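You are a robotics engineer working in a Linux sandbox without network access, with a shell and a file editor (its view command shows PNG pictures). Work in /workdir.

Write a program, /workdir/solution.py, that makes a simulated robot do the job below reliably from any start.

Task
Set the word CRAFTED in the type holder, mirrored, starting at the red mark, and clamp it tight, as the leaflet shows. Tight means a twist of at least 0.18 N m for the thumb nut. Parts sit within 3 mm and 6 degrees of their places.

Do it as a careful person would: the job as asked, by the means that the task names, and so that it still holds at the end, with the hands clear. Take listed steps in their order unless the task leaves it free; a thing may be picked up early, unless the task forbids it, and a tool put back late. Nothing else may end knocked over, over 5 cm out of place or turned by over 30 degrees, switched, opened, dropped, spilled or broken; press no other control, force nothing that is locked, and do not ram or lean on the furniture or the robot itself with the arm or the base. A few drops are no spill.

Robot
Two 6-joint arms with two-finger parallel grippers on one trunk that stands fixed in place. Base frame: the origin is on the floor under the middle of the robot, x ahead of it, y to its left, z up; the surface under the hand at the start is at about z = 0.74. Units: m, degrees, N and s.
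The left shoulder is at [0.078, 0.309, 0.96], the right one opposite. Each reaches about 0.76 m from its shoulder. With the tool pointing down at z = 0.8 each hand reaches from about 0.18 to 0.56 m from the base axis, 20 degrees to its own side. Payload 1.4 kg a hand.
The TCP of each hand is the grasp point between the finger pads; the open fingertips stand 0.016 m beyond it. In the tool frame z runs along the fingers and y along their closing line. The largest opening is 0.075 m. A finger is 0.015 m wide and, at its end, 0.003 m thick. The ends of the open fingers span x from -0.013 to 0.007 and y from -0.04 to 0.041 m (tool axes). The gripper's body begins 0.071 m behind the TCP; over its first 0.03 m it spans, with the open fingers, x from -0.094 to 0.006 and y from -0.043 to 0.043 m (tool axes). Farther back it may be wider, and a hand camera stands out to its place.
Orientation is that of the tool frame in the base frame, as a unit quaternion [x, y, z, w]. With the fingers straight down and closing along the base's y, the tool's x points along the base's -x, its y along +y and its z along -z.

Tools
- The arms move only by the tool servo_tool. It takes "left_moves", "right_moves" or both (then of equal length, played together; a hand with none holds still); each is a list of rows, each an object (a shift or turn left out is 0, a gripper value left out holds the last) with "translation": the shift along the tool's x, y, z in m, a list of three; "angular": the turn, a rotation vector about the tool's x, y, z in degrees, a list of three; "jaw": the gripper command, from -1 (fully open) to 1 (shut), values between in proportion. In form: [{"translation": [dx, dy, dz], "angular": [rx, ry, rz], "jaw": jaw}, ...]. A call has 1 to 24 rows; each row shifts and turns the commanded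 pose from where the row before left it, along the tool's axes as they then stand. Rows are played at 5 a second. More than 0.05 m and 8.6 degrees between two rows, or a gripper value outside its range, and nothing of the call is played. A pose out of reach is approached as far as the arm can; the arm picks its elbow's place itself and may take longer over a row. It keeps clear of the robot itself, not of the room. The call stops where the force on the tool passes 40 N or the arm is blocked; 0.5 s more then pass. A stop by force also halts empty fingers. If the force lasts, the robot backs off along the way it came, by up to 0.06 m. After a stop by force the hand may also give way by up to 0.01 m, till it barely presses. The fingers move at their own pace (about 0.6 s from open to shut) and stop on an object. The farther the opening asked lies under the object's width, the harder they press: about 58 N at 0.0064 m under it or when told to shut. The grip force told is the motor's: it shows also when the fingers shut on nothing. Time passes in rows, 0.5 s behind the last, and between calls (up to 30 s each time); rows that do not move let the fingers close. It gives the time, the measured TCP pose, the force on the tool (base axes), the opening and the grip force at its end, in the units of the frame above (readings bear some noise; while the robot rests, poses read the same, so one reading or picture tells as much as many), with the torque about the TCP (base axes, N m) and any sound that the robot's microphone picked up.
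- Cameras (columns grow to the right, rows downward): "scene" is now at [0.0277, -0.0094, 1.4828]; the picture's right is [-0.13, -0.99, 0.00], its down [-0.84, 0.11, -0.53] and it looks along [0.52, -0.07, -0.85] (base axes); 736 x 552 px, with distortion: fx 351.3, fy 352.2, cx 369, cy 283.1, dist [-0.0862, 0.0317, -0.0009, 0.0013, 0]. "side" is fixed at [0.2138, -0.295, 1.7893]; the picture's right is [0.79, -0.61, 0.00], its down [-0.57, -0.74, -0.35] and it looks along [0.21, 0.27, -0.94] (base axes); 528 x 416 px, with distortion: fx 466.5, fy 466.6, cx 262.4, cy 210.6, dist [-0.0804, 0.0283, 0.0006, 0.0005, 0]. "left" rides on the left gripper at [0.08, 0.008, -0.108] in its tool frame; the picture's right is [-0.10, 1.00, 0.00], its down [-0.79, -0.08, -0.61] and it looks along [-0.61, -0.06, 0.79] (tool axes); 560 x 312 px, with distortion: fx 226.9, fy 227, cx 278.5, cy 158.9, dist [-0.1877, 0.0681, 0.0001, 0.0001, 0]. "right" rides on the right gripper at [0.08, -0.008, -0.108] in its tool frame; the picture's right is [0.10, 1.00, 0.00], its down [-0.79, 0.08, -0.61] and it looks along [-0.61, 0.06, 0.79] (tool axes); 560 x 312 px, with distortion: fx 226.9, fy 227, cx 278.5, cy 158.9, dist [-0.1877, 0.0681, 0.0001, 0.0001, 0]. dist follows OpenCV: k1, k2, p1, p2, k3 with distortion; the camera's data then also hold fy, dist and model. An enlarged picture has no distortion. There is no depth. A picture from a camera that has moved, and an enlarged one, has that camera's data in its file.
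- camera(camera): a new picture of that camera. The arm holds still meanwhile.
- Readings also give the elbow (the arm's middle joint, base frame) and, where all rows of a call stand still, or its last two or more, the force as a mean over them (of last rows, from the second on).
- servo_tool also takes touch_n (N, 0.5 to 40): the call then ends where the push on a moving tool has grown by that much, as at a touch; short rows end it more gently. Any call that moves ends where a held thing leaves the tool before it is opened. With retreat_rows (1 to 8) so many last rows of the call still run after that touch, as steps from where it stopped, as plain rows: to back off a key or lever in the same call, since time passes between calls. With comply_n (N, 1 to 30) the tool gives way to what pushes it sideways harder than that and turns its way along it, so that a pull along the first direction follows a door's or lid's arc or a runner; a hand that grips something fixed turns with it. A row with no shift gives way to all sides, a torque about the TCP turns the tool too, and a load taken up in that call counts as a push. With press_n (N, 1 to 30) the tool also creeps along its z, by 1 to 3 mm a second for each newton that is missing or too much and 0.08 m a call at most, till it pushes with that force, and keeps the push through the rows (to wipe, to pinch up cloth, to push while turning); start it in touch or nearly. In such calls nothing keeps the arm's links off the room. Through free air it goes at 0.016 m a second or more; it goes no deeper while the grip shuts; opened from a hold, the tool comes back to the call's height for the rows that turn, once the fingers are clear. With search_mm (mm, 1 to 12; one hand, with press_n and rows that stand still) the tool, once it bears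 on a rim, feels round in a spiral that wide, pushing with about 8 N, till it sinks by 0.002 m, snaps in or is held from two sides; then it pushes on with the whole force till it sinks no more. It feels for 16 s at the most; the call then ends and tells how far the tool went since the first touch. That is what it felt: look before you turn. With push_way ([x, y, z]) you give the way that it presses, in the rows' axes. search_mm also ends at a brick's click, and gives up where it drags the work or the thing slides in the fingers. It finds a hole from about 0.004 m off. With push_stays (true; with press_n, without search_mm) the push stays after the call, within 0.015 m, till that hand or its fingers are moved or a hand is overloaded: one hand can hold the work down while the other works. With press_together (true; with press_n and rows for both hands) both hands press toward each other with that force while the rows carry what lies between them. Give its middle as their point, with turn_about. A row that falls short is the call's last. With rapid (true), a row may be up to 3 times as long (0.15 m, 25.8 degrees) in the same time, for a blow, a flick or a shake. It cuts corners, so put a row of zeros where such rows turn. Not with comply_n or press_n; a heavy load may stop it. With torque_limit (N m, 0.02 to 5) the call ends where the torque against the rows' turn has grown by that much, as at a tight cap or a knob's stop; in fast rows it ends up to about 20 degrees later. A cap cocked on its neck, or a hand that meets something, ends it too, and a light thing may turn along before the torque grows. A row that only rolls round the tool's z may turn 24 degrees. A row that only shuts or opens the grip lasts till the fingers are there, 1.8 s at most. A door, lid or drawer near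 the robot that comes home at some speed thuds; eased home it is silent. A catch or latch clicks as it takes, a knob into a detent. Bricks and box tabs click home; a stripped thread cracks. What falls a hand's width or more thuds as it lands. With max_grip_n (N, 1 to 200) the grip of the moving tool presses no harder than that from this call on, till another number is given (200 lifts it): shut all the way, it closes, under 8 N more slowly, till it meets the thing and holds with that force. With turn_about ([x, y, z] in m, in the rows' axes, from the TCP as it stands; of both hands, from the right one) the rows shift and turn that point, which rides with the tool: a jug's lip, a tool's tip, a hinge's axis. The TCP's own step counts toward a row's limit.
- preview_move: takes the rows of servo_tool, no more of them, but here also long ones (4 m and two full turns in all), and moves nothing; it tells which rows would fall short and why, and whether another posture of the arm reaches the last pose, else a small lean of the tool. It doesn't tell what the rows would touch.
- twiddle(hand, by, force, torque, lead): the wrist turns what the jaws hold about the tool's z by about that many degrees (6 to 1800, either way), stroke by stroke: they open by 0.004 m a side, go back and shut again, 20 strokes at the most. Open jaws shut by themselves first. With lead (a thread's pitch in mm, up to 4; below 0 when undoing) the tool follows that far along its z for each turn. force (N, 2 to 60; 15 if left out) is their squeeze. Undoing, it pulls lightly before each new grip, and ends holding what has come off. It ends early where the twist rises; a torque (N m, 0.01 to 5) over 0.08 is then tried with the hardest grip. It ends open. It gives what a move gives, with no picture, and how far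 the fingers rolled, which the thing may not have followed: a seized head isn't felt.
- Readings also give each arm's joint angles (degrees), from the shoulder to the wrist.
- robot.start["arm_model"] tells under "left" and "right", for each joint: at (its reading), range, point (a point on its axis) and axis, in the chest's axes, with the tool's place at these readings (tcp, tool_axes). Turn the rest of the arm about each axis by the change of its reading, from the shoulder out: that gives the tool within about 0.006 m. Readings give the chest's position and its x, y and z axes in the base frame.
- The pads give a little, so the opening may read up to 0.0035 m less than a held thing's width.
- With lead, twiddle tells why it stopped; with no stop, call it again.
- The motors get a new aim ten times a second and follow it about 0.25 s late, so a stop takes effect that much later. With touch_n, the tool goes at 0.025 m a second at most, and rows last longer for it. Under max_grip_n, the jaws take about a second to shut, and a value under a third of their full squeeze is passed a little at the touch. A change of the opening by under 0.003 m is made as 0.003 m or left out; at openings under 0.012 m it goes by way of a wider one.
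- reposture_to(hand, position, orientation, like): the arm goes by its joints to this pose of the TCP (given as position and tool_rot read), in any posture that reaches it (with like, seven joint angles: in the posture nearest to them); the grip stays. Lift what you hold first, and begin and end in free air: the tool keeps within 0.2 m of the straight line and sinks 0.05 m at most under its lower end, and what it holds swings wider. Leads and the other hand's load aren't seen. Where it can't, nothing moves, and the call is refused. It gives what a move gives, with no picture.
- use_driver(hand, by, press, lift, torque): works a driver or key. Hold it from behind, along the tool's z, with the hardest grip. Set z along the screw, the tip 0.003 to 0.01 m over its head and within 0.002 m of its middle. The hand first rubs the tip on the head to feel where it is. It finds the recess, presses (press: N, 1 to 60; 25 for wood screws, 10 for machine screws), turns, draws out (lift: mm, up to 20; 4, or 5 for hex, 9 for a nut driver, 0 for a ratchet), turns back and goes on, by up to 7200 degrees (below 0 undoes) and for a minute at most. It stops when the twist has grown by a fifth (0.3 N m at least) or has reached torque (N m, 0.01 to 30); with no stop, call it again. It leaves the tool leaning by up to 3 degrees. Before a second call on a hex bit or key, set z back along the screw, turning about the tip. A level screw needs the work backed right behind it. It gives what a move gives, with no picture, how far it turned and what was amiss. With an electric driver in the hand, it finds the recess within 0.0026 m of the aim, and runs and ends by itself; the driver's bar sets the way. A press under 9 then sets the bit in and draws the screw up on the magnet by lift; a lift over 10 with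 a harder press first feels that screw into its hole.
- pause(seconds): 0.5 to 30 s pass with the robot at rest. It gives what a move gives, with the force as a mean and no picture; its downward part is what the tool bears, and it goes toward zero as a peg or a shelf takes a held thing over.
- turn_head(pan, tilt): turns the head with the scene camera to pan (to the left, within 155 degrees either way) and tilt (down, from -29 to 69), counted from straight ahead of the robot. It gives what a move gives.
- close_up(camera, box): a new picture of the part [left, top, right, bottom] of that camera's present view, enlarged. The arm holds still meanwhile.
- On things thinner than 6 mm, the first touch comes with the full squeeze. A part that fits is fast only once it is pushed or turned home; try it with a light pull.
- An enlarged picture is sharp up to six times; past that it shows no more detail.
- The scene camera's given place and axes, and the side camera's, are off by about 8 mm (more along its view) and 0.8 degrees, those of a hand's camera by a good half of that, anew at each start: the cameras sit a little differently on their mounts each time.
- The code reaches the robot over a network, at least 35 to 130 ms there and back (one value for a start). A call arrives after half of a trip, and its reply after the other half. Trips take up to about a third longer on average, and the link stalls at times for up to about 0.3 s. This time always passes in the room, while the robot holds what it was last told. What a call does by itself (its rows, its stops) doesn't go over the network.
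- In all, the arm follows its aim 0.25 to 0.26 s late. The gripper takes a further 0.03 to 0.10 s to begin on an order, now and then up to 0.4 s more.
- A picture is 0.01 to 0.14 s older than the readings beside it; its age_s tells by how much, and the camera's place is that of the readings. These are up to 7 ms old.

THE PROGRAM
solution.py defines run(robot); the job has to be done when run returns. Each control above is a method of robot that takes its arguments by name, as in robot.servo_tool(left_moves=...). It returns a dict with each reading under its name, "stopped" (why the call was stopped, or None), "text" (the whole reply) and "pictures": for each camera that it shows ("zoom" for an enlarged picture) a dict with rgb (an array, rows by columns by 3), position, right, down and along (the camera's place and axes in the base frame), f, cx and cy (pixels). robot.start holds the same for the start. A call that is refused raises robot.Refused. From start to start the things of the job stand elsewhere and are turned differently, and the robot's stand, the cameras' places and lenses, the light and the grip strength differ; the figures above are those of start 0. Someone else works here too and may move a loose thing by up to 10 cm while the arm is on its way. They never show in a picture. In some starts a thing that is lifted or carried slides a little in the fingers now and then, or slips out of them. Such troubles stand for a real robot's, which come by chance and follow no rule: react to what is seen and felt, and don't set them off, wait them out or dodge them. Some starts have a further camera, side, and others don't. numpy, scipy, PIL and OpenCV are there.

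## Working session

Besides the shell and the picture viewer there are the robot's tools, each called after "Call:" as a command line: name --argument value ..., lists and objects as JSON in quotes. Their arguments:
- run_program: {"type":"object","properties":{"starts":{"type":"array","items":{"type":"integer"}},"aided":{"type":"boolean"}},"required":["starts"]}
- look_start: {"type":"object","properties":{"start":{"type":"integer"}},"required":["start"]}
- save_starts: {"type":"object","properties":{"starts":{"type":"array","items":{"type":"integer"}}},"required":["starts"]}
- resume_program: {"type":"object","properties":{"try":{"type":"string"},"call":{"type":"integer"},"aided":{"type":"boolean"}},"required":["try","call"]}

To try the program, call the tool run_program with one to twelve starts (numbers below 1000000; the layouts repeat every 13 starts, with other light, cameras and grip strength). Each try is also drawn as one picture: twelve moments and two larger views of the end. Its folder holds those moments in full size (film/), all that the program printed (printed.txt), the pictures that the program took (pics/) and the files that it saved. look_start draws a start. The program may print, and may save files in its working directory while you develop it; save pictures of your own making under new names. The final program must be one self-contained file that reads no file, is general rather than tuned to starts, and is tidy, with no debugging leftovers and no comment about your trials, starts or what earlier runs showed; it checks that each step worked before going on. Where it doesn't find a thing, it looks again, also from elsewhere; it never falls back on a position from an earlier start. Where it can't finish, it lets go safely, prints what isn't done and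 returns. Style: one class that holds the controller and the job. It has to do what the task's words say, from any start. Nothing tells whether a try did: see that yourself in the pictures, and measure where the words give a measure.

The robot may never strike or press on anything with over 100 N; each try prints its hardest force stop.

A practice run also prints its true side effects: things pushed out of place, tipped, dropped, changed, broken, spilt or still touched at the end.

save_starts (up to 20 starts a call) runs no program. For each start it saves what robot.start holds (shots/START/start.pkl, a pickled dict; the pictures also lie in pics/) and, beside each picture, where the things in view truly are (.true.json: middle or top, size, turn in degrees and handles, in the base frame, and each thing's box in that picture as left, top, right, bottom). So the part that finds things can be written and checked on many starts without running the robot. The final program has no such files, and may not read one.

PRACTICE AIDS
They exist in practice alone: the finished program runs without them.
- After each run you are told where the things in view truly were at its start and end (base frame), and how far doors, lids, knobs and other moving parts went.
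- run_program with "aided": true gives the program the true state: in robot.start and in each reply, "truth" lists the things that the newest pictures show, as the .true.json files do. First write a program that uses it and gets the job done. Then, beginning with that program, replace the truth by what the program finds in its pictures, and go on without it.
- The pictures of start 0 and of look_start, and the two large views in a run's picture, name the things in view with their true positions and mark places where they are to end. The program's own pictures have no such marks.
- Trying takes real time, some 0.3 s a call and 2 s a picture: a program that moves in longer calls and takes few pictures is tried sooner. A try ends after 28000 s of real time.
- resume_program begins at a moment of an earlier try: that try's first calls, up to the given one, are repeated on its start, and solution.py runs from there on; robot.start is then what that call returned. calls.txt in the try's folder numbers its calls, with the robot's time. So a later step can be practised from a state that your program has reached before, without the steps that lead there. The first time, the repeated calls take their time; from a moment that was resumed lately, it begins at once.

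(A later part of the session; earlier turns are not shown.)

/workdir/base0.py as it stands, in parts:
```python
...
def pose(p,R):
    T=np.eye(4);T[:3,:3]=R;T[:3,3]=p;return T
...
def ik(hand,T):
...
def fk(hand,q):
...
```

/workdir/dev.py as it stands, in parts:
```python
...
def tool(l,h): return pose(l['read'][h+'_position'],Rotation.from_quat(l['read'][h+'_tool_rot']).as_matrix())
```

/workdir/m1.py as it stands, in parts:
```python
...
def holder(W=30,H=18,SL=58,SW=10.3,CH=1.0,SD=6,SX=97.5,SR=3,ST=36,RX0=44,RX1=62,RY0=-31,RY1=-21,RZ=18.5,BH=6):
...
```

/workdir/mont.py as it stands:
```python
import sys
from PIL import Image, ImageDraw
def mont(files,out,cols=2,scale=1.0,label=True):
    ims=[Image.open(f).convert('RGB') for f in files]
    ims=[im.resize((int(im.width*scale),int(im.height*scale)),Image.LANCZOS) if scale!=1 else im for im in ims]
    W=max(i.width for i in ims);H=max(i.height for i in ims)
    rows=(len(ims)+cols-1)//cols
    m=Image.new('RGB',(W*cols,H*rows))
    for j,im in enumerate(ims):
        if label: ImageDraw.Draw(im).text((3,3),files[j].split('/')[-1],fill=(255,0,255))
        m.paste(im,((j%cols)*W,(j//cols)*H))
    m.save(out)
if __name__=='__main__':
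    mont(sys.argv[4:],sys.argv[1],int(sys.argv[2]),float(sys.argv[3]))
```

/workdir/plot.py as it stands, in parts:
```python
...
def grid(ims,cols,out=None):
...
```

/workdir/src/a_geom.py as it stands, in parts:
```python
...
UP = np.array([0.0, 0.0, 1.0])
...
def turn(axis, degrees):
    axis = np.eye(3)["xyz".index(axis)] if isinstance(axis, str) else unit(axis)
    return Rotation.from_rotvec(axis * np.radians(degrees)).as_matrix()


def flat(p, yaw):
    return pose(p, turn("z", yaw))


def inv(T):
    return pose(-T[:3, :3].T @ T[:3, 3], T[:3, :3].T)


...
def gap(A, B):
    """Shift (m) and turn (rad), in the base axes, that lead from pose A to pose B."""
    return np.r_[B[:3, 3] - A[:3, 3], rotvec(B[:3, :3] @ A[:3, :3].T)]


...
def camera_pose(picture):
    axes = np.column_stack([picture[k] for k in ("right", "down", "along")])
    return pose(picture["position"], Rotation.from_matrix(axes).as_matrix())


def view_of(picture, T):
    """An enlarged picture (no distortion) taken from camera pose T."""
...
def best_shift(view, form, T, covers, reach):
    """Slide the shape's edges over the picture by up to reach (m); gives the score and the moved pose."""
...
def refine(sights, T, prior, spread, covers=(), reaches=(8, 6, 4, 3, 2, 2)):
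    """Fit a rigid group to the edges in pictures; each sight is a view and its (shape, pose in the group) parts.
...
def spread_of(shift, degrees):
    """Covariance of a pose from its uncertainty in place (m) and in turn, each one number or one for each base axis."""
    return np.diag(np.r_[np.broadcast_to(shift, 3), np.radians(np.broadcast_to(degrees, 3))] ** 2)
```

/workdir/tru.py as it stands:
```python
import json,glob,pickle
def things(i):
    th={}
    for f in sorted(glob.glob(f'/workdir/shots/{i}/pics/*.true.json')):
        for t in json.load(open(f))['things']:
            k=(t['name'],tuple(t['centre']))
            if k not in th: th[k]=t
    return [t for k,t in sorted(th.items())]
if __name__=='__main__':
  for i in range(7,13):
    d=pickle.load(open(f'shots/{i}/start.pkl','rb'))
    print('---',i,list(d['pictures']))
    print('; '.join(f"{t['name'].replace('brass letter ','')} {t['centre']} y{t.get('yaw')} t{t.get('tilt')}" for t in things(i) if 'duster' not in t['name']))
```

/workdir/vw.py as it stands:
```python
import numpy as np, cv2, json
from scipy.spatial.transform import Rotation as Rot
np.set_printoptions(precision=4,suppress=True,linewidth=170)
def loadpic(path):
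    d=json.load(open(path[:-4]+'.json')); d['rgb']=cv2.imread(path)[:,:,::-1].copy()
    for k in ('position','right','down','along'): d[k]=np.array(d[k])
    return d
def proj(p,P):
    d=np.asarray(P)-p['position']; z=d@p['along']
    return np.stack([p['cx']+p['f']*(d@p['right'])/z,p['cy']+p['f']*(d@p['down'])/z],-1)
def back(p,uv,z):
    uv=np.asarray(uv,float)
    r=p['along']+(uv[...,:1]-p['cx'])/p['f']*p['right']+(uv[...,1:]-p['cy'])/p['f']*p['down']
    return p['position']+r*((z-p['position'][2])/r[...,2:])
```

View /workdir/start0/pics/000_scene.png

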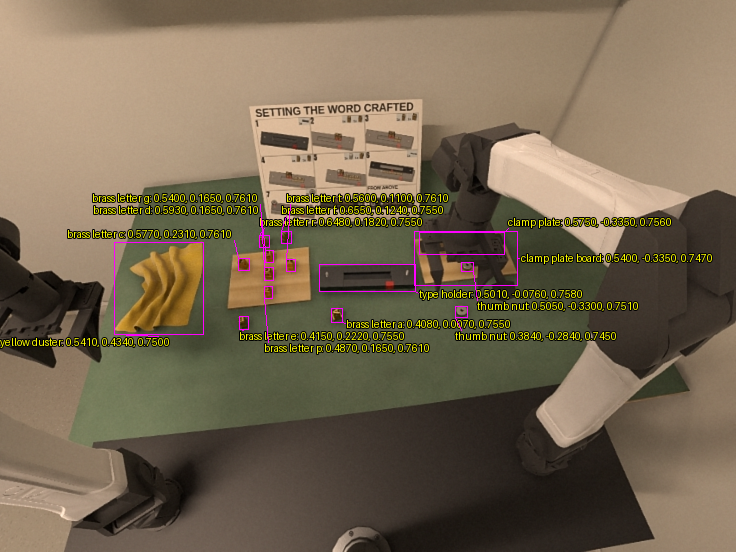

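```bash
cd /workdir; ls runs runs/002_start2/pics pics | head -80; python3 -c "
from tru import *
for i in range(13):
    print('---',i)
    print('; '.join(f\"{t['name'].replace('brass letter ','').replace('clamp ','').replace('thumb ','').replace('type ','').replace('blank ','')} {t['centre'][0]:.3f},{t['centre'][1]:.3f},{t['centre'][2]:.3f} y{t.get('yaw'):.0f}\"+(f\" t{t.get('tilt')}\" if t.get('tilt') else '') for t in things(i) if 'duster' not in t['name'] and 'board' not in t['name']))
"
```

```text
pics:
m.png
m2.png
sc0.png
sc12.png
sc4.png
sc8.png

runs:
002_start2
003_start2
004_start2
005_start2
006_start0
006_start1
006_start7

runs/002_start2/pics:
000_left.json
000_left.png
000_right.json
000_right.png
000_scene.json
000_scene.png
000_side.json
000_side.png
002_scene.json
002_scene.png
003_zoom.json
003_zoom.png
004_zoom.json
004_zoom.png
005_zoom.json
005_zoom.png
006_zoom.json
006_zoom.png
007_zoom.json
007_zoom.png
008_zoom.json
008_zoom.png
009_zoom.json
009_zoom.png
010_zoom.json
010_zoom.png
--- 0
spacer 0.657,-0.394,0.752 y-180; a 0.408,0.007,0.755 y15; c 0.577,0.231,0.761 y-21; d 0.593,0.165,0.761 y-85; e 0.415,0.222,0.755 y-82; f 0.655,0.124,0.755 y46; g 0.540,0.165,0.761 y-95; p 0.487,0.165,0.761 y88; r 0.648,0.182,0.755 y-161; t 0.560,0.110,0.761 y84; plate 0.575,-0.335,0.756 y-90; nut 0.384,-0.284,0.745 y-113; nut 0.505,-0.330,0.751 y90; holder 0.501,-0.076,0.758 y-95
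--- 1
spacer 0.393,-0.243,0.752 y161; a 0.390,0.151,0.755 y16; c 0.551,0.249,0.761 y-28; d 0.676,0.186,0.755 y-99; e 0.472,0.274,0.761 y-179; f 0.588,0.027,0.755 y-92; g 0.535,0.189,0.761 y-91; p 0.483,0.186,0.761 y92; r 0.746,0.230,0.755 y95; t 0.506,0.110,0.761 y32; plate 0.574,-0.335,0.756 y-90; nut 0.286,-0.336,0.745 y-81; nut 0.504,-0.330,0.751 y90; holder 0.515,-0.080,0.758 y-90
--- 2
spacer 0.566,-0.086,0.752 y-63; a 0.404,0.225,0.748 y-109 t90; c 0.519,0.340,0.761 y-93; d 0.573,0.210,0.761 y172; e 0.485,0.327,0.761 y22; f 0.563,0.140,0.755 y61; g 0.512,0.278,0.761 y-102; p 0.459,0.285,0.761 y81; r 0.691,0.289,0.755 y-115; t 0.498,0.180,0.761 y-8; plate 0.575,-0.235,0.756 y-90; nut 0.430,-0.024,0.745 y42; nut 0.505,-0.230,0.751 y90; holder 0.503,0.021,0.758 y-91
--- 3
spacer 0.399,-0.138,0.752 y95; a 0.413,-0.091,0.755 y79; c 0.523,0.205,0.749 y2 t98; d 0.587,0.056,0.761 y4; e 0.485,0.095,0.761 y-120; f 0.562,0.016,0.761 y-119; p 0.487,0.065,0.761 y89; r 0.738,0.117,0.755 y106; t 0.534,-0.028,0.761 y-14; plate 0.575,-0.436,0.756 y-89; nut 0.416,-0.527,0.745 y121; nut 0.505,-0.432,0.751 y91; holder 0.524,-0.179,0.758 y-91
--- 4
spacer 0.707,-0.307,0.752 y170; a 0.412,0.043,0.755 y125; c 0.542,0.257,0.761 y5; d 0.653,0.156,0.748 y146 t90; e 0.419,0.133,0.755 y-124; f 0.603,-0.040,0.755 y-104; g 0.552,0.160,0.761 y-91; p 0.499,0.157,0.761 y92; r 0.611,0.257,0.761 y131; t 0.531,0.102,0.761 y159; plate 0.575,-0.365,0.756 y-99; nut 0.414,-0.254,0.745 y33; nut 0.507,-0.349,0.751 y81; holder 0.491,-0.081,0.758 y-81
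--- 5
spacer 0.712,-0.459,0.752 y90; a 0.421,-0.073,0.755 y-94; c 0.569,0.169,0.761 y167; d 0.650,0.005,0.755 y57; e 0.437,0.169,0.746 y-5 t90; f 0.598,0.062,0.761 y-22; g 0.532,0.115,0.761 y-96; p 0.479,0.116,0.761 y87; r 0.648,0.185,0.755 y142; t 0.541,0.028,0.761 y-80; plate 0.572,-0.387,0.756 y-89; nut 0.439,-0.204,0.745 y155; nut 0.502,-0.383,0.751 y91; holder 0.512,-0.127,0.758 y-93
--- 6
spacer 0.647,-0.258,0.752 y-128; a 0.474,0.161,0.761 y75; c 0.563,0.300,0.761 y112; d 0.727,0.156,0.755 y89; e 0.475,0.239,0.761 y-8; f 0.660,0.039,0.755 y-86; g 0.546,0.199,0.761 y-90; p 0.493,0.195,0.761 y93; r 0.661,0.253,0.755 y-94; t 0.514,0.072,0.747 y-155 t90; plate 0.575,-0.335,0.756 y-90; nut 0.448,-0.133,0.745 y18; nut 0.505,-0.330,0.751 y90; holder 0.519,-0.082,0.758 y-92
--- 7
spacer 0.668,-0.253,0.752 y-176; a 0.437,0.160,0.761 y-122; c 0.528,0.250,0.761 y-97; d 0.719,0.174,0.755 y164; e 0.476,0.261,0.761 y-106; f 0.651,0.059,0.755 y175; g 0.516,0.189,0.761 y-106; p 0.464,0.200,0.761 y77; r 0.655,0.205,0.755 y-101; t 0.514,0.057,0.749 y-174 t98; plate 0.572,-0.346,0.756 y-92; nut 0.412,-0.198,0.745 y-27; nut 0.502,-0.339,0.751 y88; holder 0.515,-0.080,0.758 y-90
--- 8
spacer 0.450,-0.101,0.752 y-166; a 0.422,0.146,0.755 y36; c 0.521,0.315,0.761 y-39; d 0.603,0.241,0.761 y-1; e 0.403,0.274,0.755 y-11; f 0.600,0.166,0.761 y-113; g 0.540,0.265,0.761 y-94; p 0.487,0.265,0.761 y89; r 0.654,0.285,0.748 y-173 t90; t 0.540,0.203,0.761 y89; plate 0.574,-0.257,0.756 y-85; nut 0.365,-0.126,0.745 y-15; nut 0.504,-0.258,0.751 y95; holder 0.536,0.023,0.758 y-94
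--- 9
spacer 0.428,-0.262,0.752 y44; a 0.433,0.191,0.749 y103 t98; c 0.560,0.361,0.761 y-160; d 0.597,0.269,0.761 y-85; e 0.383,0.306,0.755 y-84; f 0.657,0.091,0.755 y-5; g 0.544,0.269,0.761 y-94; p 0.491,0.269,0.761 y89; r 0.587,0.305,0.761 y-1; t 0.558,0.184,0.761 y-137; plate 0.576,-0.250,0.756 y-89; nut 0.337,-0.111,0.745 y-145; nut 0.506,-0.246,0.751 y91; holder 0.540,0.021,0.758 y-95
--- 10
spacer 0.637,-0.295,0.752 y-154; a 0.432,0.029,0.755 y78; c 0.559,0.162,0.761 y116; d 0.670,0.041,0.755 y103; e 0.430,0.157,0.755 y171; f 0.596,-0.149,0.755 y-6; g 0.540,0.065,0.761 y-94; p 0.487,0.065,0.761 y89; r 0.661,0.156,0.749 y-80 t98; t 0.556,-0.013,0.761 y-50; plate 0.575,-0.435,0.756 y-90; nut 0.403,-0.258,0.745 y-64; nut 0.505,-0.430,0.751 y90; holder 0.497,-0.175,0.758 y-90
--- 11
spacer 0.560,0.047,0.752 y92; a 0.483,0.109,0.761 y-159; c 0.553,0.305,0.747 y80 t90; d 0.670,0.194,0.755 y-157; e 0.470,0.238,0.761 y-96; f 0.562,-0.041,0.755 y2; g 0.521,0.174,0.761 y-96; p 0.468,0.176,0.761 y87; r 0.557,0.229,0.761 y34; t 0.519,0.112,0.761 y87; plate 0.575,-0.335,0.756 y-90; nut 0.400,-0.211,0.745 y131; nut 0.505,-0.330,0.751 y90; holder 0.480,-0.080,0.758 y-83
--- 12
spacer 0.416,-0.138,0.752 y15; a 0.498,0.070,0.761 y109; c 0.538,0.257,0.761 y75; d 0.691,0.203,0.755 y6; e 0.474,0.260,0.761 y80; f 0.640,-0.010,0.755 y-89; p 0.477,0.164,0.761 y92; r 0.699,0.245,0.755 y-3; t 0.533,0.105,0.761 y92; plate 0.571,-0.348,0.756 y-85; nut 0.458,-0.382,0.749 y155 t15; nut 0.501,-0.349,0.751 y95; holder 0.505,-0.083,0.758 y-91
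```

```bash
cd /workdir; python3 mont.py pics/m.png 2 1.0 runs/002_start2/pics/003_zoom.png runs/002_start2/pics/008_zoom.png runs/002_start2/pics/009_zoom.png runs/002_start2/pics/010_zoom.png
```

```text
(no output)
```

View /workdir/pics/m.png

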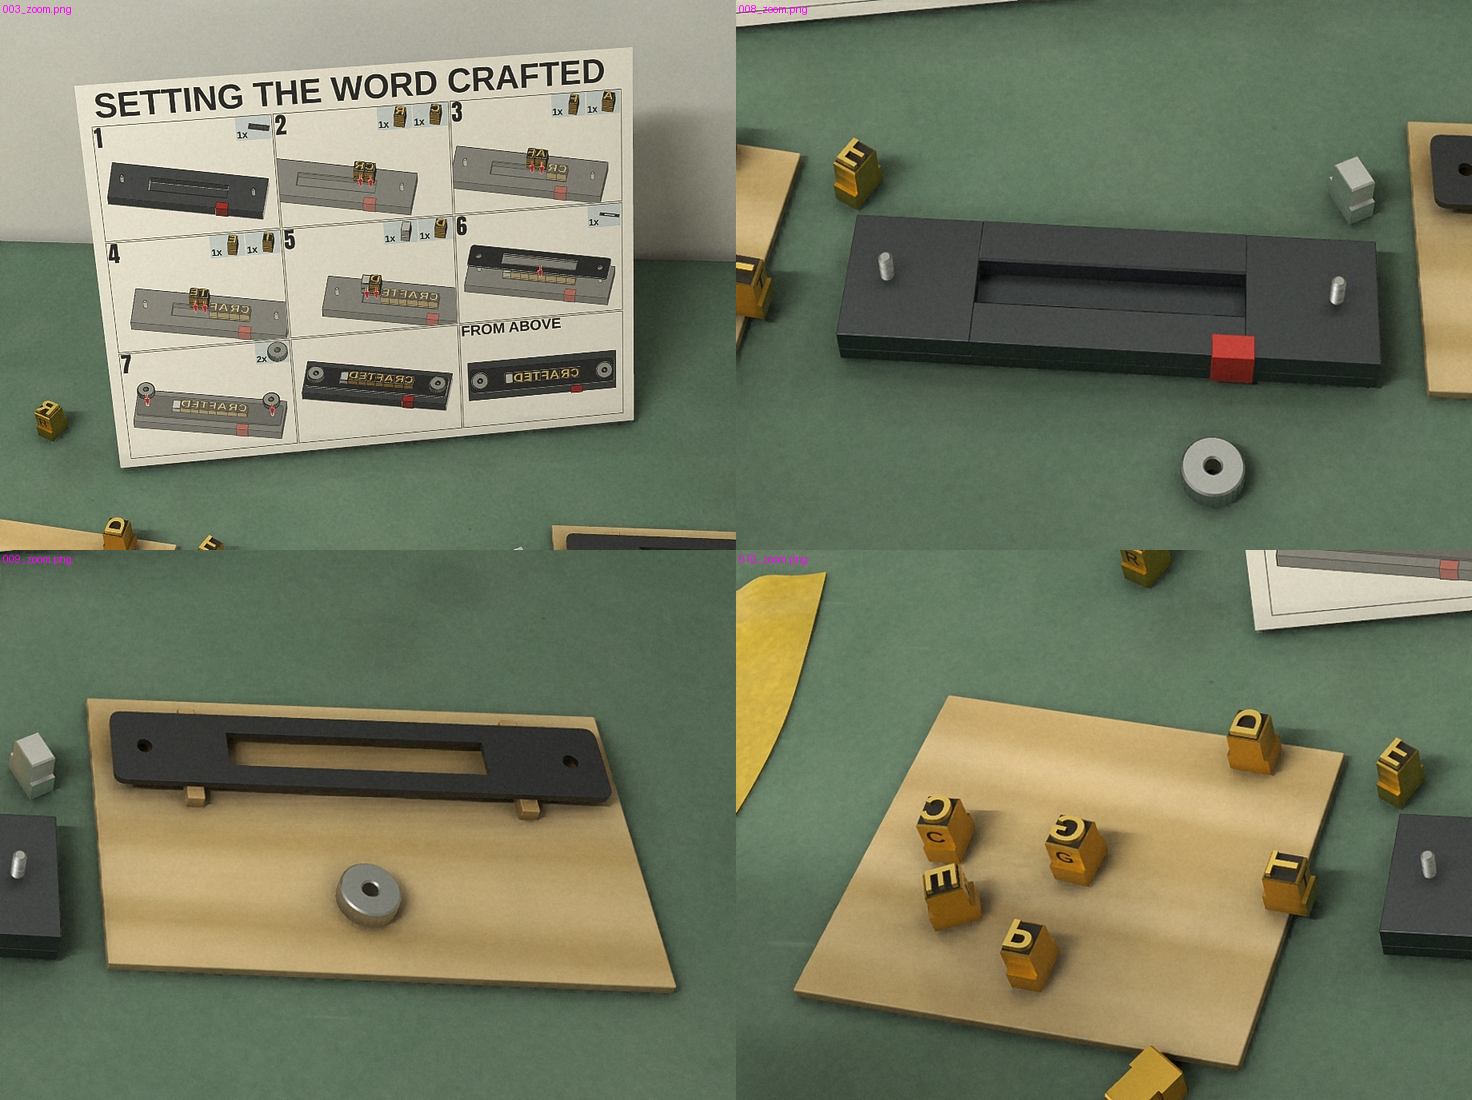

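```bash
cd /workdir; cat > m4.py <<'EOF'
from dev import *
from m1 import holder
from base0 import fk,ik
he=pickle.load(open('he.pkl','rb'));I=np.eye(4)
form=holder(H=20,SD=8,SX=97.6,SL=58.2,RZ=21,RY0=-32,RY1=-20.6,ST=34)
out=[];k=0
for st in(0,1,7):
    log=pickle.load(open(f'runs/006_start{st}/log.pkl','rb'))
    for h in('right','left'):
        H=he[k];k+=1
        L=[l for l in log if l['tag']=='h' and l['cam']==h]
        E=I
        for l in L:
            t=[t for t in l['truth'] if t['name']=='type holder'] or t; 
            T0=flat(np.r_[t[0]['centre'][:2],0.74],t[0]['yaw'])
            Tr=tool(l,h); C=inv(H)@inv(Tr)@camera_pose(l['pic'])
            v=view_of(l['pic'],Tr@E@C); best=None
            for ax,a in [('x',0)]+[(ax,a) for ax in 'xyz' for a in(-3,3)]:
                G=pose(v.T[:3,3])@pose(R=turn(ax,a))@pose(-v.T[:3,3])
                s,T=best_shift(v,form,G@T0,(),0.025)
                r=refine([v],[(form,I)] and T,T0,spread_of(0.02,5),reaches=(10,8,6,6,4,4,3,2,2)) if 0 else refine([(v,[(form,I)])],T,T0,spread_of(0.02,5),reaches=(10,8,6,6,4,4,3,2,2))
                if best is None or r.support>best.support: best=r
                if best.support>0.6: break
            Tt=T0@inv(best.T)@Tr@E
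            if best.support>0.5: E=inv(Tr)@Tt
            g=gap(Tr,Tt);q=ik(h,Tr)[0]
            print(st,h[0],q.round(0),l['s'][0],round(best.support,2),(g[:3]*1e3).round(1),np.degrees(g[3:]).round(2))
            out.append(dict(st=st,h=h,q=q,s=l['s'],Tr=Tr,Tt=Tt,sup=best.support,T0=T0,spread=best.spread,C=C))
pickle.dump(out,open('arm.pkl','wb'))
EOF
time python3 m4.py
```

```text
0 r [ 22.  31.  93.  33. -10.  20.] 1.0 0.85 [ 0.7 -4.9 -0.9] [-0.77  1.75 -0.02]
0 r [23. 31. 93. 33. -8. 22.] -1.0 0.85 [-1.7  0.5 -1. ] [-0.16  1.68  0.3 ]
0 r [ 12.  42.  76.  54.  28. -77.] 1.0 0.75 [ 0.4 -4.8  0.9] [-0.68  0.73  0.25]
0 r [ 13.  43.  76.  54.  31. -74.] -1.0 0.74 [-1.2 -0.3  0.9] [-0.39  0.7   0.47]
0 r [ 18.  30.  86.  55.   3. -26.] 1.0 0.7 [ 2.4 -5.3  0.3] [-0.2   2.52  0.43]
0 r [ 19.  30.  86.  55.   6. -25.] -1.0 0.78 [ 0.5 -1.1  1.2] [-0.09  2.57  0.41]
0 r [ 9. 26. 97. 56. -1. 54.] 1.0 0.81 [ 2.5 -5.5  2.7] [1.02 2.44 0.43]
0 r [10. 26. 97. 56.  1. 56.] -1.0 0.8 [0.3 2.3 5.8] [-0.05  2.35 -0.33]
0 r [18. 30. 97. 53. -1. 18.] 1.0 0.61 [-1.2 -2.7  4.8] [-0.93  2.05 -0.56]
0 r [19. 30. 97. 52.  1. 20.] -1.0 0.64 [-1.5 -0.6  0.1] [-0.05  1.59  0.14]
0 r [ 13.  39.  78.  62.  14. -87.] 1.0 0.76 [ 1.1 -4.3  0.2] [-0.57  1.27  0.29]
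0 r [ 14.  39.  78.  61.  16. -85.] -1.0 0.71 [-0.6 -0.5 -0.1] [-0.3   1.78  0.43]
0 r [ 25.  15. 110.  14.   2.  -4.] 1.0 0.86 [ 0.3 -3.4  0. ] [-1.38  2.26 -0.32]
0 r [ 25.  15. 110.  14.   4.  -3.] -1.0 0.87 [-1.5  0.6 -0.2] [-1.04  2.45  0.21]
0 l [-39.  50.  59.  50.  14. -37.] 1.0 0.81 [ 0.   9.7 -6.7] [2.73 3.33 0.18]
0 l [-39.  50.  59.  50.  17. -35.] -1.0 0.82 [ 3.5 13.2 -3.6] [3.03 2.89 0.48]
0 l [-30.  53.  57.  54. -27.  55.] 1.0 0.77 [ 0.4  4.8 -3.2] [2.75 1.6  0.23]
0 l [-30.  53.  57.  54. -24.  58.] -1.0 0.76 [ 2.4 10.4 -4.5] [3.19 1.31 0.52]
0 l [-37.  47.  56.  66.  -3.   8.] 1.0 0.79 [-0.5  7.4 -2.8] [3.35 3.32 0.37]
0 l [-36.  48.  56.  66.  -0.   9.] -1.0 0.67 [ 2.7 12.1 -2. ] [3.47 3.07 0.36]
0 l [-30.  37.  79.  62.  -1. -76.] 1.0 0.77 [ 0.4 10.2  0.3] [ 0.19  4.48 -0.98]
0 l [-30.  37.  79.  63.   2. -74.] -1.0 0.85 [ 0.4 11.2 -0.4] [ 1.36  4.08 -0.27]
0 l [-37.  45.  70.  64.  -2. -38.] 1.0 0.56 [-1.2  7.  -1.2] [2.9  3.19 0.39]
0 l [-37.  46.  70.  64.   1. -36.] -1.0 0.54 [ 1.1 10.2 -0.2] [3.19 3.24 0.42]
0 l [-32.  52.  54.  68. -15.  67.] 1.0 0.71 [-2.2  7.  -4.5] [3.02 1.64 0.22]
0 l [-31.  52.  53.  68. -13.  69.] -1.0 0.72 [-1.2 10.5 -4.7] [3.14 0.74 0.44]
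0 l [-43.  33.  84.  24.   7. -11.] 1.0 0.78 [  1.4   8.4 -11.3] [3.6  3.11 0.31]
0 l [-42.  33.  84.  24.   9.  -9.] -1.0 0.77 [ 4.5 11.9 -9.7] [4.15 3.03 0.86]
1 r [ 21.  33.  90.  33. -10.  19.] 1.0 0.86 [-0.6 -3.4 -1.7] [-0.26  1.9  -1.85]
1 r [22. 33. 89. 34. -8. 21.] -1.0 0.85 [-2.1  0.6 -2.4] [ 0.03  2.07 -1.62]
1 r [ 11.  45.  70.  57.  28. -77.] 1.0 0.73 [-0.9 -3.7 -0.7] [-1.62  2.16 -1.34]
1 r [ 12.  45.  70.  57.  31. -75.] -1.0 0.69 [-2.3 -1.8 -1. ] [-1.19  2.2  -1.14]
1 r [ 17.  33.  81.  57.   3. -27.] 1.0 0.7 [ 1.2 -4.7 -0.2] [-0.39  2.96 -1.62]
1 r [ 18.  33.  81.  57.   6. -26.] -1.0 0.78 [-0.1 -0.3  0.7] [-0.47  3.07 -1.54]
1 r [ 8. 29. 92. 58. -1. 53.] 1.0 0.83 [ 1.1 -4.5  2. ] [ 0.6   2.4  -1.48]
1 r [ 9. 29. 93. 57.  1. 55.] -1.0 0.8 [-0.9  2.6  2.8] [-0.41  2.   -2.11]
1 r [17. 32. 93. 54. -1. 17.] 1.0 0.61 [-1.8 -2.8  0.2] [-0.66  1.47 -2.01]
1 r [18. 32. 92. 54.  1. 18.] -1.0 0.6 [-2.2  0.8  0.7] [-0.39  1.73 -1.84]
1 r [ 12.  41.  73.  64.  14. -88.] 1.0 0.74 [-1.7 -3.9 -1.2] [-1.37  1.56 -1.58]
1 r [ 13.  41.  74.  63.  16. -86.] -1.0 0.69 [-4.2 -0.9 -1.1] [-1.26  0.74 -1.46]
1 r [ 23.  18. 106.  16.   3.  -5.] 1.0 0.85 [ 0.6 -3.6 -1.7] [-0.53  3.24 -1.79]
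1 r [ 24.  17. 107.  16.   5.  -4.] -1.0 0.85 [-1.3  0.3 -1.3] [-0.33  3.39 -1.38]
1 l [-39.  55.  51.  54.  14. -37.] 1.0 0.78 [ -1.3  13.7 -10.8] [-0.32  6.03  1.87]
1 l [-38.  54.  52.  53.  17. -34.] -1.0 0.79 [  1.1  17.4 -11. ] [-0.11  5.78  2.14]
1 l [-30.  58.  48.  58. -27.  56.] 1.0 0.38 [8.2 7.  5. ] [3.53 1.67 2.01]
1 l [-29.  58.  46.  59. -25.  58.] -1.0 0.38 [ 5.8  9.5 14. ] [ 4.41 -1.49  2.2 ]
1 l [-36.  52.  47.  70.  -2.   8.] 1.0 0.76 [-2.4 12.5 -5. ] [0.21 6.63 2.76]
1 l [-35.  53.  47.  70.  -1.  10.] -1.0 0.66 [-0.7 16.6 -4.8] [0.42 6.6  2.99]
1 l [-30.  41.  74.  65.  -1. -76.] 1.0 0.68 [ 4.  19.4 -3.3] [-4.57  6.87  1.04]
1 l [-29.  41.  73.  66.   1. -74.] -1.0 0.8 [ 1.9 15.4 -1.7] [-1.09  6.05  3.3 ]
1 l [-37.  48.  63.  67.  -2. -38.] 1.0 0.56 [-2.   8.6  0.1] [1.41 5.91 4.12]
1 l [-36.  49.  64.  67.   1. -35.] -1.0 0.6 [ 0.2 14.2 -1.9] [0.75 5.53 3.78]
1 l [-31.  58.  42.  74. -15.  68.] 1.0 0.67 [-7.8 12.8 -6.1] [0.64 4.73 2.94]
1 l [-31.  58.  43.  73. -13.  69.] -1.0 0.67 [-5.5 16.4 -5.7] [0.62 4.99 3.28]
1 l [-42.  36.  79.  26.   7. -11.] 1.0 0.8 [ -0.5  13.3 -15.6] [0.37 6.3  0.27]
1 l [-41.  36.  79.  27.   8.  -8.] -1.0 0.78 [  1.8  17.3 -16.8] [0.47 6.1  0.65]
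7 r [ 21.  34.  89.  33. -10.  18.] 1.0 0.84 [-1.4 -3.7 -1.5] [-3.28  1.39  0.86]
7 r [22. 33. 89. 34. -8. 21.] -1.0 0.84 [-2.8 -0.1 -2. ] [-2.95  1.35  1.06]
7 r [ 11.  45.  70.  57.  28. -77.] 1.0 0.77 [ 1.1 -3.3 -2.8] [-2.76  0.48  1.69]
7 r [ 12.  45.  71.  57.  31. -75.] -1.0 0.75 [-0.6 -0.  -2.5] [-2.58  0.15  1.81]
7 r [ 18.  33.  81.  56.   3. -28.] 1.0 0.75 [ 2.9 -5.6  0.9] [-2.4   2.05  1.82]
7 r [ 18.  33.  81.  57.   6. -26.] -1.0 0.79 [ 1.7 -1.9  0.6] [-2.09  2.18  1.93]
7 r [ 8. 29. 93. 57. -1. 53.] 1.0 0.81 [-1.  -4.6  2. ] [-1.19  2.47  2.44]
7 r [ 9. 29. 93. 57.  1. 55.] -1.0 0.78 [-3.5  4.3  4.6] [-2.57  2.17  1.37]
7 r [17. 32. 93. 54. -2. 17.] 1.0 0.57 [-1.8 -4.1  0.7] [-2.6   1.21  1.75]
7 r [18. 32. 93. 54.  1. 19.] -1.0 0.56 [-3.6 -0.4  1.5] [-2.37  1.26  1.76]
7 r [ 13.  42.  72.  64.  14. -88.] 1.0 0.7 [ 2.4 -3.5 -0.5] [-2.6   1.01  2.06]
7 r [ 13.  42.  74.  63.  16. -86.] -1.0 0.69 [ 1.8  0.1 -0.4] [-2.33  1.27  2.21]
7 r [ 23.  17. 106.  16.   3.  -6.] 1.0 0.82 [ 0.7 -3.8 -1.9] [-3.89  1.88 -0.1 ]
7 r [ 24.  17. 107.  15.   6.  -4.] -1.0 0.82 [-1.3  0.5 -1.9] [-3.61  1.8   0.11]
7 l [-38.  55.  51.  53.  14. -36.] 1.0 0.78 [ -5.9 -10.6   5.2] [-0.55 -2.61 -0.82]
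7 l [-38.  54.  54.  52.  16. -35.] -1.0 0.77 [-4.4 -7.2  4.3] [-0.25 -2.82 -0.61]
7 l [-30.  59.  46.  58. -27.  56.] 1.0 0.66 [-6.3 -2.5  0.9] [-0.86 -4.86 -0.58]
7 l [-29.  59.  46.  59. -25.  58.] -1.0 0.72 [-3.8 -3.6  2.9] [ 0.23 -5.19 -0.56]
7 l [-36.  52.  47.  71.  -3.   9.] 1.0 0.78 [-4.4 -9.5  3.4] [-0.07 -2.32 -1.03]
7 l [-35.  53.  45.  71.  -1.  10.] -1.0 0.75 [-1.3 -6.2  3.7] [ 0.17 -2.47 -0.77]
7 l [-30.  41.  72.  66.  -1. -76.] 1.0 0.78 [-3.1 -8.   1.6] [-1.04 -2.72 -1.49]
7 l [-29.  41.  72.  66.   1. -74.] -1.0 0.81 [-0.5 -5.4  2.3] [-0.6  -2.82 -1.15]
7 l [-37.  49.  63.  67.  -2. -37.] 1.0 0.63 [ -5.9 -10.8   0.8] [-0.5  -2.56 -1.08]
7 l [-36.  49.  64.  67.   1. -36.] -1.0 0.6 [-2.5 -7.4 -0.1] [-0.32 -2.94 -1.04]
7 l [-31.  58.  41.  74. -15.  68.] 1.0 0.69 [-7.7 -7.9  0.8] [ 0.31 -5.29 -1.17]
7 l [-31.  57.  44.  73. -13.  69.] -1.0 0.72 [-4.6 -4.5  1.6] [ 0.56 -5.29 -0.83]
7 l [-42.  36.  79.  26.   6. -10.] 1.0 0.78 [-9.  -7.   9.9] [-0.68 -2.66 -0.5 ]
7 l [-42.  36.  79.  26.   9.  -8.] -1.0 0.76 [-5.8 -3.8  9.5] [-0.39 -3.03 -0.07]
real	0m13.976s
user	0m13.880s
sys	0m0.474s
```

```bash
cd /workdir; cat > m5.py <<'EOF'
from dev import *
from base0 import fk,ik
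from scipy.optimize import least_squares
D=[d for d in pickle.load(open('arm.pkl','rb')) if d['sup']>0.55]
def jac(h,q):
    T=fk(h,q);return np.array([gap(T,fk(h,q+1e-3*e))/1e-3 for e in np.eye(6)]).T
def grav(h,q,c=(0.02,0,-0.11)):
    J=jac(h,q);T=fk(h,q); r=T[:3,:3]@np.array(c)
    return (-(J[2]+np.cross(J[3:].T,r)[:,2]))*57.3
keys=sorted({(d['st'],d['h']) for d in D});sts=sorted({d['st'] for d in D})
for d in D: d['J']=jac(d['h'],d['q']); d['g']=grav(d['h'],d['q']); print(d['g'].round(3)) if d['st']==0 and d['s'][0]>0 else 0
def fit(opts):
    names=[];rows=[];pri=[]
    def col(n,p):
        if n not in names: names.append(n);pri.append(p)
        return names.index(n)
    A=np.zeros((len(D),6,400));y=np.zeros((len(D),6));W=[]
    for i,d in enumerate(D):
        k=(d['st'],d['h']);J=d['J'];R=d['Tr'][:3,:3]
        y[i]=gap(d['Tr'],d['Tt'])
        for j in range(6): A[i,:,col((k,'d',j),2.0)]=J[:,j]
        for j in range(3):
            A[i,:3,col((k,'Et',j),0.002)]=R[:,j]
            e=R[:,j];A[i,:,col((k,'Er',j),0.008)]=np.r_[np.cross(e,-R@[0.0,0,0]),e]
        for j in range(2): A[i,j,col((d['st'],'W',j),0.0004)]=1
        A[i,:,col((d['st'],'W',5),0.005)]=np.r_[np.cross(UP,d['Tr'][:3,3]-d['T0'][:3,3]),UP]
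        if 'b' in opts:
            for j in(0,4,5):
                s=d['s'][j]
                if 'bg' in opts and j>0: s=np.clip(s*0+s-d['g'][j]/opts['bg'],-1,1)
                A[i,:,col((k if 'own' in opts else 0,'b',j),0.5)]=J[:,j]*s
        if 'g' in opts:
            for j in range(1,6): A[i,:,col((k if 'owng' in opts else 0,'g',j),20)]=J[:,j]*d['g'][j]
        if 'c' in opts:
            for j in range(3): A[i,:3,col((0,'Ec',j),0.003)]=R[:,j]
        C=d['spread']; r=d['Tt'][:3,3]-d['T0'][:3,3]; M=np.eye(6);M[:3,3:]=np.cross(np.eye(3),r).T
        W.append(np.linalg.inv(4*M@C@M.T+spread_of(0.0004,0.15)))
    n=len(names);A=A[:,:,:n];W=np.array(W)
    H=np.einsum('iak,iab,ibl->kl',A,W,A,optimize=True)+np.diag(1/np.array(pri)**2);x=np.linalg.solve(H,np.einsum('iak,iab,ib->k',A,W,y,optimize=True))
    res=y-A@x
    print(opts,'rms',(np.sqrt((res**2).mean(0))*[1e3,1e3,1e3,57.3,57.3,57.3]).round(2))
    return dict(zip(names,x)),res
for o in({},{'b':1},{'b':1,'own':1},{'b':1,'g':1,'c':1},{'b':1,'g':1,'c':1,'bg':0.02},{'b':1,'g':1,'c':1,'bg':0.005},{'b':1,'own':1,'g':1,'owng':1,'c':1},{'b':1,'g':1,'c':1,'bg':0.01}):
    p,res=fit(o); print('   ',{k[1:]:round(float(v),4) for k,v in p.items() if k[0]==0 and k[1]!='W'})
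for k in keys: print(k,np.array([p[k,'d',j] for j in range(6)]).round(2),np.array([p[k,'Et',j] for j in range(3)]).round(4)*1e3,np.degrees([p[k,'Er',j] for j in range(3)]).round(2))
for d,r in list(zip(D,res))[:42]: print(d['st'],d['h'][0],d['q'].round(0),d['s'][0],(r*[1e3,1e3,1e3,57.3,57.3,57.3]).round(1))
EOF
python3 m5.py
```

```text
[-0.     0.372  0.234 -0.002 -0.01   0.001]
[0.    0.426 0.25  0.005 0.028 0.001]
[-0.     0.344  0.213 -0.034  0.025  0.002]
[ 0.     0.319  0.202 -0.036 -0.051 -0.   ]
[ 0.     0.305  0.174 -0.059 -0.018  0.001]
[0.    0.411 0.246 0.    0.049 0.001]
[-0.     0.34   0.27   0.035  0.002  0.002]
[-0.     0.454  0.251 -0.     0.022  0.002]
[ 0.     0.47   0.259  0.008 -0.02   0.001]
[ 0.     0.407  0.213 -0.039 -0.006  0.002]
[ 0.     0.392  0.232 -0.014  0.063  0.001]
[ 0.     0.386  0.199 -0.049  0.041  0.002]
[-0.     0.451  0.243 -0.009 -0.042  0.   ]
[0.    0.424 0.281 0.035 0.004 0.002]
{} rms [2.1  2.5  1.88 0.61 0.83 0.43]
    {}
{'b': 1} rms [1.82 1.67 1.73 0.58 0.82 0.42]
    {('b', 0): -0.1865, ('b', 4): -0.1762, ('b', 5): -0.1237}
{'b': 1, 'own': 1} rms [1.82 1.66 1.72 0.58 0.82 0.42]
    {}
{'b': 1, 'g': 1, 'c': 1} rms [1.89 1.69 1.88 0.59 0.84 0.42]
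    {('b', 0): -0.1852, ('b', 4): -0.1753, ('b', 5): -0.1142, ('g', 1): -1.9963, ('g', 2): 2.7556, ('g', 3): 0.0622, ('g', 4): 2.5715, ('g', 5): -6.5675, ('Ec', 0): 0.0004, ('Ec', 1): -0.0003, ('Ec', 2): -0.0009}
{'b': 1, 'g': 1, 'c': 1, 'bg': 0.02} rms [1.89 1.71 1.9  0.58 0.84 0.42]
    {('b', 0): -0.2482, ('b', 4): -0.125, ('b', 5): -0.1704, ('g', 1): -2.0886, ('g', 2): 3.0304, ('g', 3): -0.5625, ('g', 4): -0.403, ('g', 5): -6.9064, ('Ec', 0): 0.0003, ('Ec', 1): -0.0003, ('Ec', 2): -0.0012}
{'b': 1, 'g': 1, 'c': 1, 'bg': 0.005} rms [1.92 1.71 1.89 0.59 0.84 0.42]
    {('b', 0): -0.2728, ('b', 4): -0.0923, ('b', 5): -0.2318, ('g', 1): -2.214, ('g', 2): 3.0928, ('g', 3): -0.8494, ('g', 4): -0.2707, ('g', 5): -16.4716, ('Ec', 0): 0.0002, ('Ec', 1): -0.0003, ('Ec', 2): -0.0016}
{'b': 1, 'own': 1, 'g': 1, 'owng': 1, 'c': 1} rms [1.72 1.53 1.69 0.56 0.79 0.42]
    {('Ec', 0): 0.0004, ('Ec', 1): -0.0005, ('Ec', 2): -0.0009}
{'b': 1, 'g': 1, 'c': 1, 'bg': 0.01} rms [1.91 1.71 1.89 0.58 0.84 0.42]
    {('b', 0): -0.2649, ('b', 4): -0.1122, ('b', 5): -0.2002, ('g', 1): -2.1764, ('g', 2): 3.1704, ('g', 3): -1.0474, ('g', 4): -0.7349, ('g', 5): -9.0296, ('Ec', 0): 0.0002, ('Ec', 1): -0.0003, ('Ec', 2): -0.0016}
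(0, 'left') [ 0.85  2.03 -1.6   2.29  0.21  1.  ] [-1.8  0.8  0.8] [-0.41  1.71  0.02]
(0, 'right') [-0.26  1.51 -1.74  1.43  0.32 -0.31] [-0.1  0.1  0.9] [-0.23  0.67 -0.02]
(1, 'left') [ 2.23  3.25 -2.29  3.53 -3.03 -1.58] [-2.5 -0.  -4.3] [-0.02  1.03 -0.08]
(1, 'right') [ 0.    2.01 -1.98  1.44 -0.38  1.19] [-0.2 -0.9 -0.8] [-0.53  0.72  0.1 ]
(7, 'left') [-1.3   0.42 -0.88 -1.36  1.6   0.4 ] [ 3.7 -0.   2.3] [ 0.6  -0.04  0.02]
(7, 'right') [ 0.29  2.11 -2.45  1.85 -1.39 -1.27] [ 1.  -0.2  0.5] [ 0.26  0.75 -0.06]
0 r [ 22.  31.  93.  33. -10.  20.] 1.0 [ 0.2  0.2  0.  -0.5 -0.1 -0.2]
0 r [23. 31. 93. 33. -8. 22.] -1.0 [-0.7  1.3 -0.  -0.1 -0.1 -0.2]
0 r [ 12.  42.  76.  54.  28. -77.] 1.0 [-0.2 -0.2  0.6 -0.2 -0.3  0.1]
0 r [ 13.  43.  76.  54.  31. -74.] -1.0 [-0.2  0.2  0.5  0.1 -0.6  0.1]
0 r [ 18.  30.  86.  55.   3. -26.] 1.0 [ 2.  -1.1  0.1  0.2  0.7  0.2]
0 r [ 19.  30.  86.  55.   6. -25.] -1.0 [ 1.3 -0.5  1.   0.2  0.7  0. ]
0 r [ 9. 26. 97. 56. -1. 54.] 1.0 [ 2.3 -1.7  1.8  0.3  0.9  0.3]
0 r [10. 26. 97. 56.  1. 56.] -1.0 [ 0.6  2.8  4.9 -0.7  0.8 -0.6]
0 r [18. 30. 97. 53. -1. 18.] 1.0 [-2.3  1.4  3.8 -1.   0.2 -0.7]
0 r [19. 30. 97. 52.  1. 20.] -1.0 [-1.5  0.2 -1.  -0.1 -0.2 -0.1]
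0 r [ 13.  39.  78.  62.  14. -87.] 1.0 [ 0.8 -0.1 -0.2 -0.   0.1  0.2]
0 r [ 14.  39.  78.  61.  16. -85.] -1.0 [ 0.3 -0.1 -0.5  0.3  0.6  0.1]
0 r [ 25.  15. 110.  14.   2.  -4.] 1.0 [-0.9  1.7  2.7 -0.5  0.5 -0.6]
0 r [ 25.  15. 110.  14.   4.  -3.] -1.0 [-0.5  1.3  2.4 -0.5  0.5 -0.4]
0 l [-39.  50.  59.  50.  14. -37.] 1.0 [ 0.1 -0.4 -1.2  0.2 -0.1  0. ]
0 l [-39.  50.  59.  50.  17. -35.] -1.0 [ 0.8 -1.   1.7  0.3 -0.6  0. ]
0 l [-30.  53.  57.  54. -27.  55.] 1.0 [ 1.7 -2.   2.1 -0.3  0.3  0. ]
0 l [-30.  53.  57.  54. -24.  58.] -1.0 [ 1.1 -0.5  0.7  0.1  0.2  0.1]
0 l [-37.  47.  56.  66.  -3.   8.] 1.0 [-0.3  0.1  1.   0.2  0.5  0.5]
0 l [-36.  48.  56.  66.  -0.   9.] -1.0 [0.2 0.7 1.8 0.1 0.4 0.2]
0 l [-30.  37.  79.  62.  -1. -76.] 1.0 [ 2.4  1.5  4.  -0.4  0.9 -0.8]
0 l [-30.  37.  79.  63.   2. -74.] -1.0 [ 0.7 -0.9  3.2  0.7  0.4 -0.3]
0 l [-37.  45.  70.  64.  -2. -38.] 1.0 [-1.4 -1.4  1.7  0.7 -0.3  0.6]
0 l [-32.  52.  54.  68. -15.  67.] 1.0 [ 0.   0.6 -0.6  0.   0.5  0.2]
0 l [-31.  52.  53.  68. -13.  69.] -1.0 [-1.4  0.3 -0.7  0.2 -0.3  0.2]
0 l [-43.  33.  84.  24.   7. -11.] 1.0 [-0.2  0.1 -3.   0.1  0.2 -0. ]
0 l [-42.  33.  84.  24.   9.  -9.] -1.0 [-0.4 -0.7 -1.7  0.4  0.3  0. ]
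1 r [ 21.  33.  90.  33. -10.  19.] 1.0 [ 0.2  0.8  0.3 -0.3  0.  -0.1]
1 r [22. 33. 89. 34. -8. 21.] -1.0 [ 0.1  0.4 -0.3 -0.2  0.2 -0.2]
1 r [ 11.  45.  70.  57.  28. -77.] 1.0 [-0.1  1.1  0.8 -0.4 -0.1  0.2]
1 r [ 12.  45.  70.  57.  31. -75.] -1.0 [-0.1 -1.2  0.6  0.1 -0.3  0.1]
1 r [ 17.  33.  81.  57.   3. -27.] 1.0 [ 1.8 -1.4  0.3  0.3  0.7  0.2]
1 r [ 18.  33.  81.  57.   6. -26.] -1.0 [ 1.6 -0.7  1.2  0.2  0.7  0. ]
1 r [ 8. 29. 92. 58. -1. 53.] 1.0 [ 2.1 -1.7  2.   0.4  0.9  0.3]
1 r [ 9. 29. 93. 57.  1. 55.] -1.0 [ 0.5  2.   2.9 -0.6  0.5 -0.4]
1 r [17. 32. 93. 54. -1. 17.] 1.0 [-1.9 -0.  -0.2 -0.3 -0.4 -0.2]
1 r [18. 32. 92. 54.  1. 18.] -1.0 [-1.4  0.2  0.4 -0.1 -0.2 -0.2]
1 r [ 12.  41.  73.  64.  14. -88.] 1.0 [-0.6  0.  -0.6  0.  -0.3  0.1]
1 r [ 13.  41.  74.  63.  16. -86.] -1.0 [-2.1 -0.8 -0.4  0.2 -1.3  0. ]
1 r [ 23.  18. 106.  16.   3.  -5.] 1.0 [ 0.3  0.8  2.  -0.2  0.8 -0.2]
1 r [ 24.  17. 107.  16.   5.  -4.] -1.0 [ 0.4  0.2  2.4 -0.3  0.7 -0.2]
1 l [-39.  55.  51.  54.  14. -37.] 1.0 [ 1.3 -0.1 -0.9 -0.1 -0.1 -0.3]
```

```bash
cd /workdir; cat > v1.py <<'EOF'
from dev import *
log=pickle.load(open('runs/004_start2/log.pkl','rb'))
print([(i,l['tag'],l['cam'],l['box'] is not None) for i,l in enumerate(log)])
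L=[l for l in log if l['tag']=='pl']
grid([l['pic']['rgb'][:,:,::-1] for l in L],2,'pics/m.png')
EOF
python3 v1.py
```

```text
[(0, 'v0', 'right', False), (1, 'v0', 'right', True), (2, 'v0', 'right', True), (3, 'v0', 'right', True), (4, 'v0', 'right', True), (5, 'v0', 'right', True), (6, 'v0', 'right', True), (7, 'sp', 'right', True), (8, 'nut', 'right', True), (9, 'v1', 'right', False), (10, 'v1', 'right', True), (11, 'v2', 'right', False), (12, 'v2', 'right', True), (13, 'v3', 'right', False), (14, 'v3', 'right', True), (15, 'pl', 'right', False), (16, 'pl', 'right', True), (17, 'pl', 'right', True), (18, 'pl', 'right', True), (19, 'pl', 'right', True), (20, 'pl', 'right', True), (21, 'l0', 'left', False), (22, 'l0', 'left', True), (23, 'l0', 'left', True), (24, 'l0', 'left', True), (25, 'l0', 'left', True), (26, 'l1', 'left', False), (27, 'l1', 'left', True), (28, 'l1', 'left', True), (29, 'l1', 'left', True), (30, 'l2', 'left', False), (31, 'l2', 'left', True), (32, 'l3', 'left', False), (33, 'l3', 'left', True)]
```

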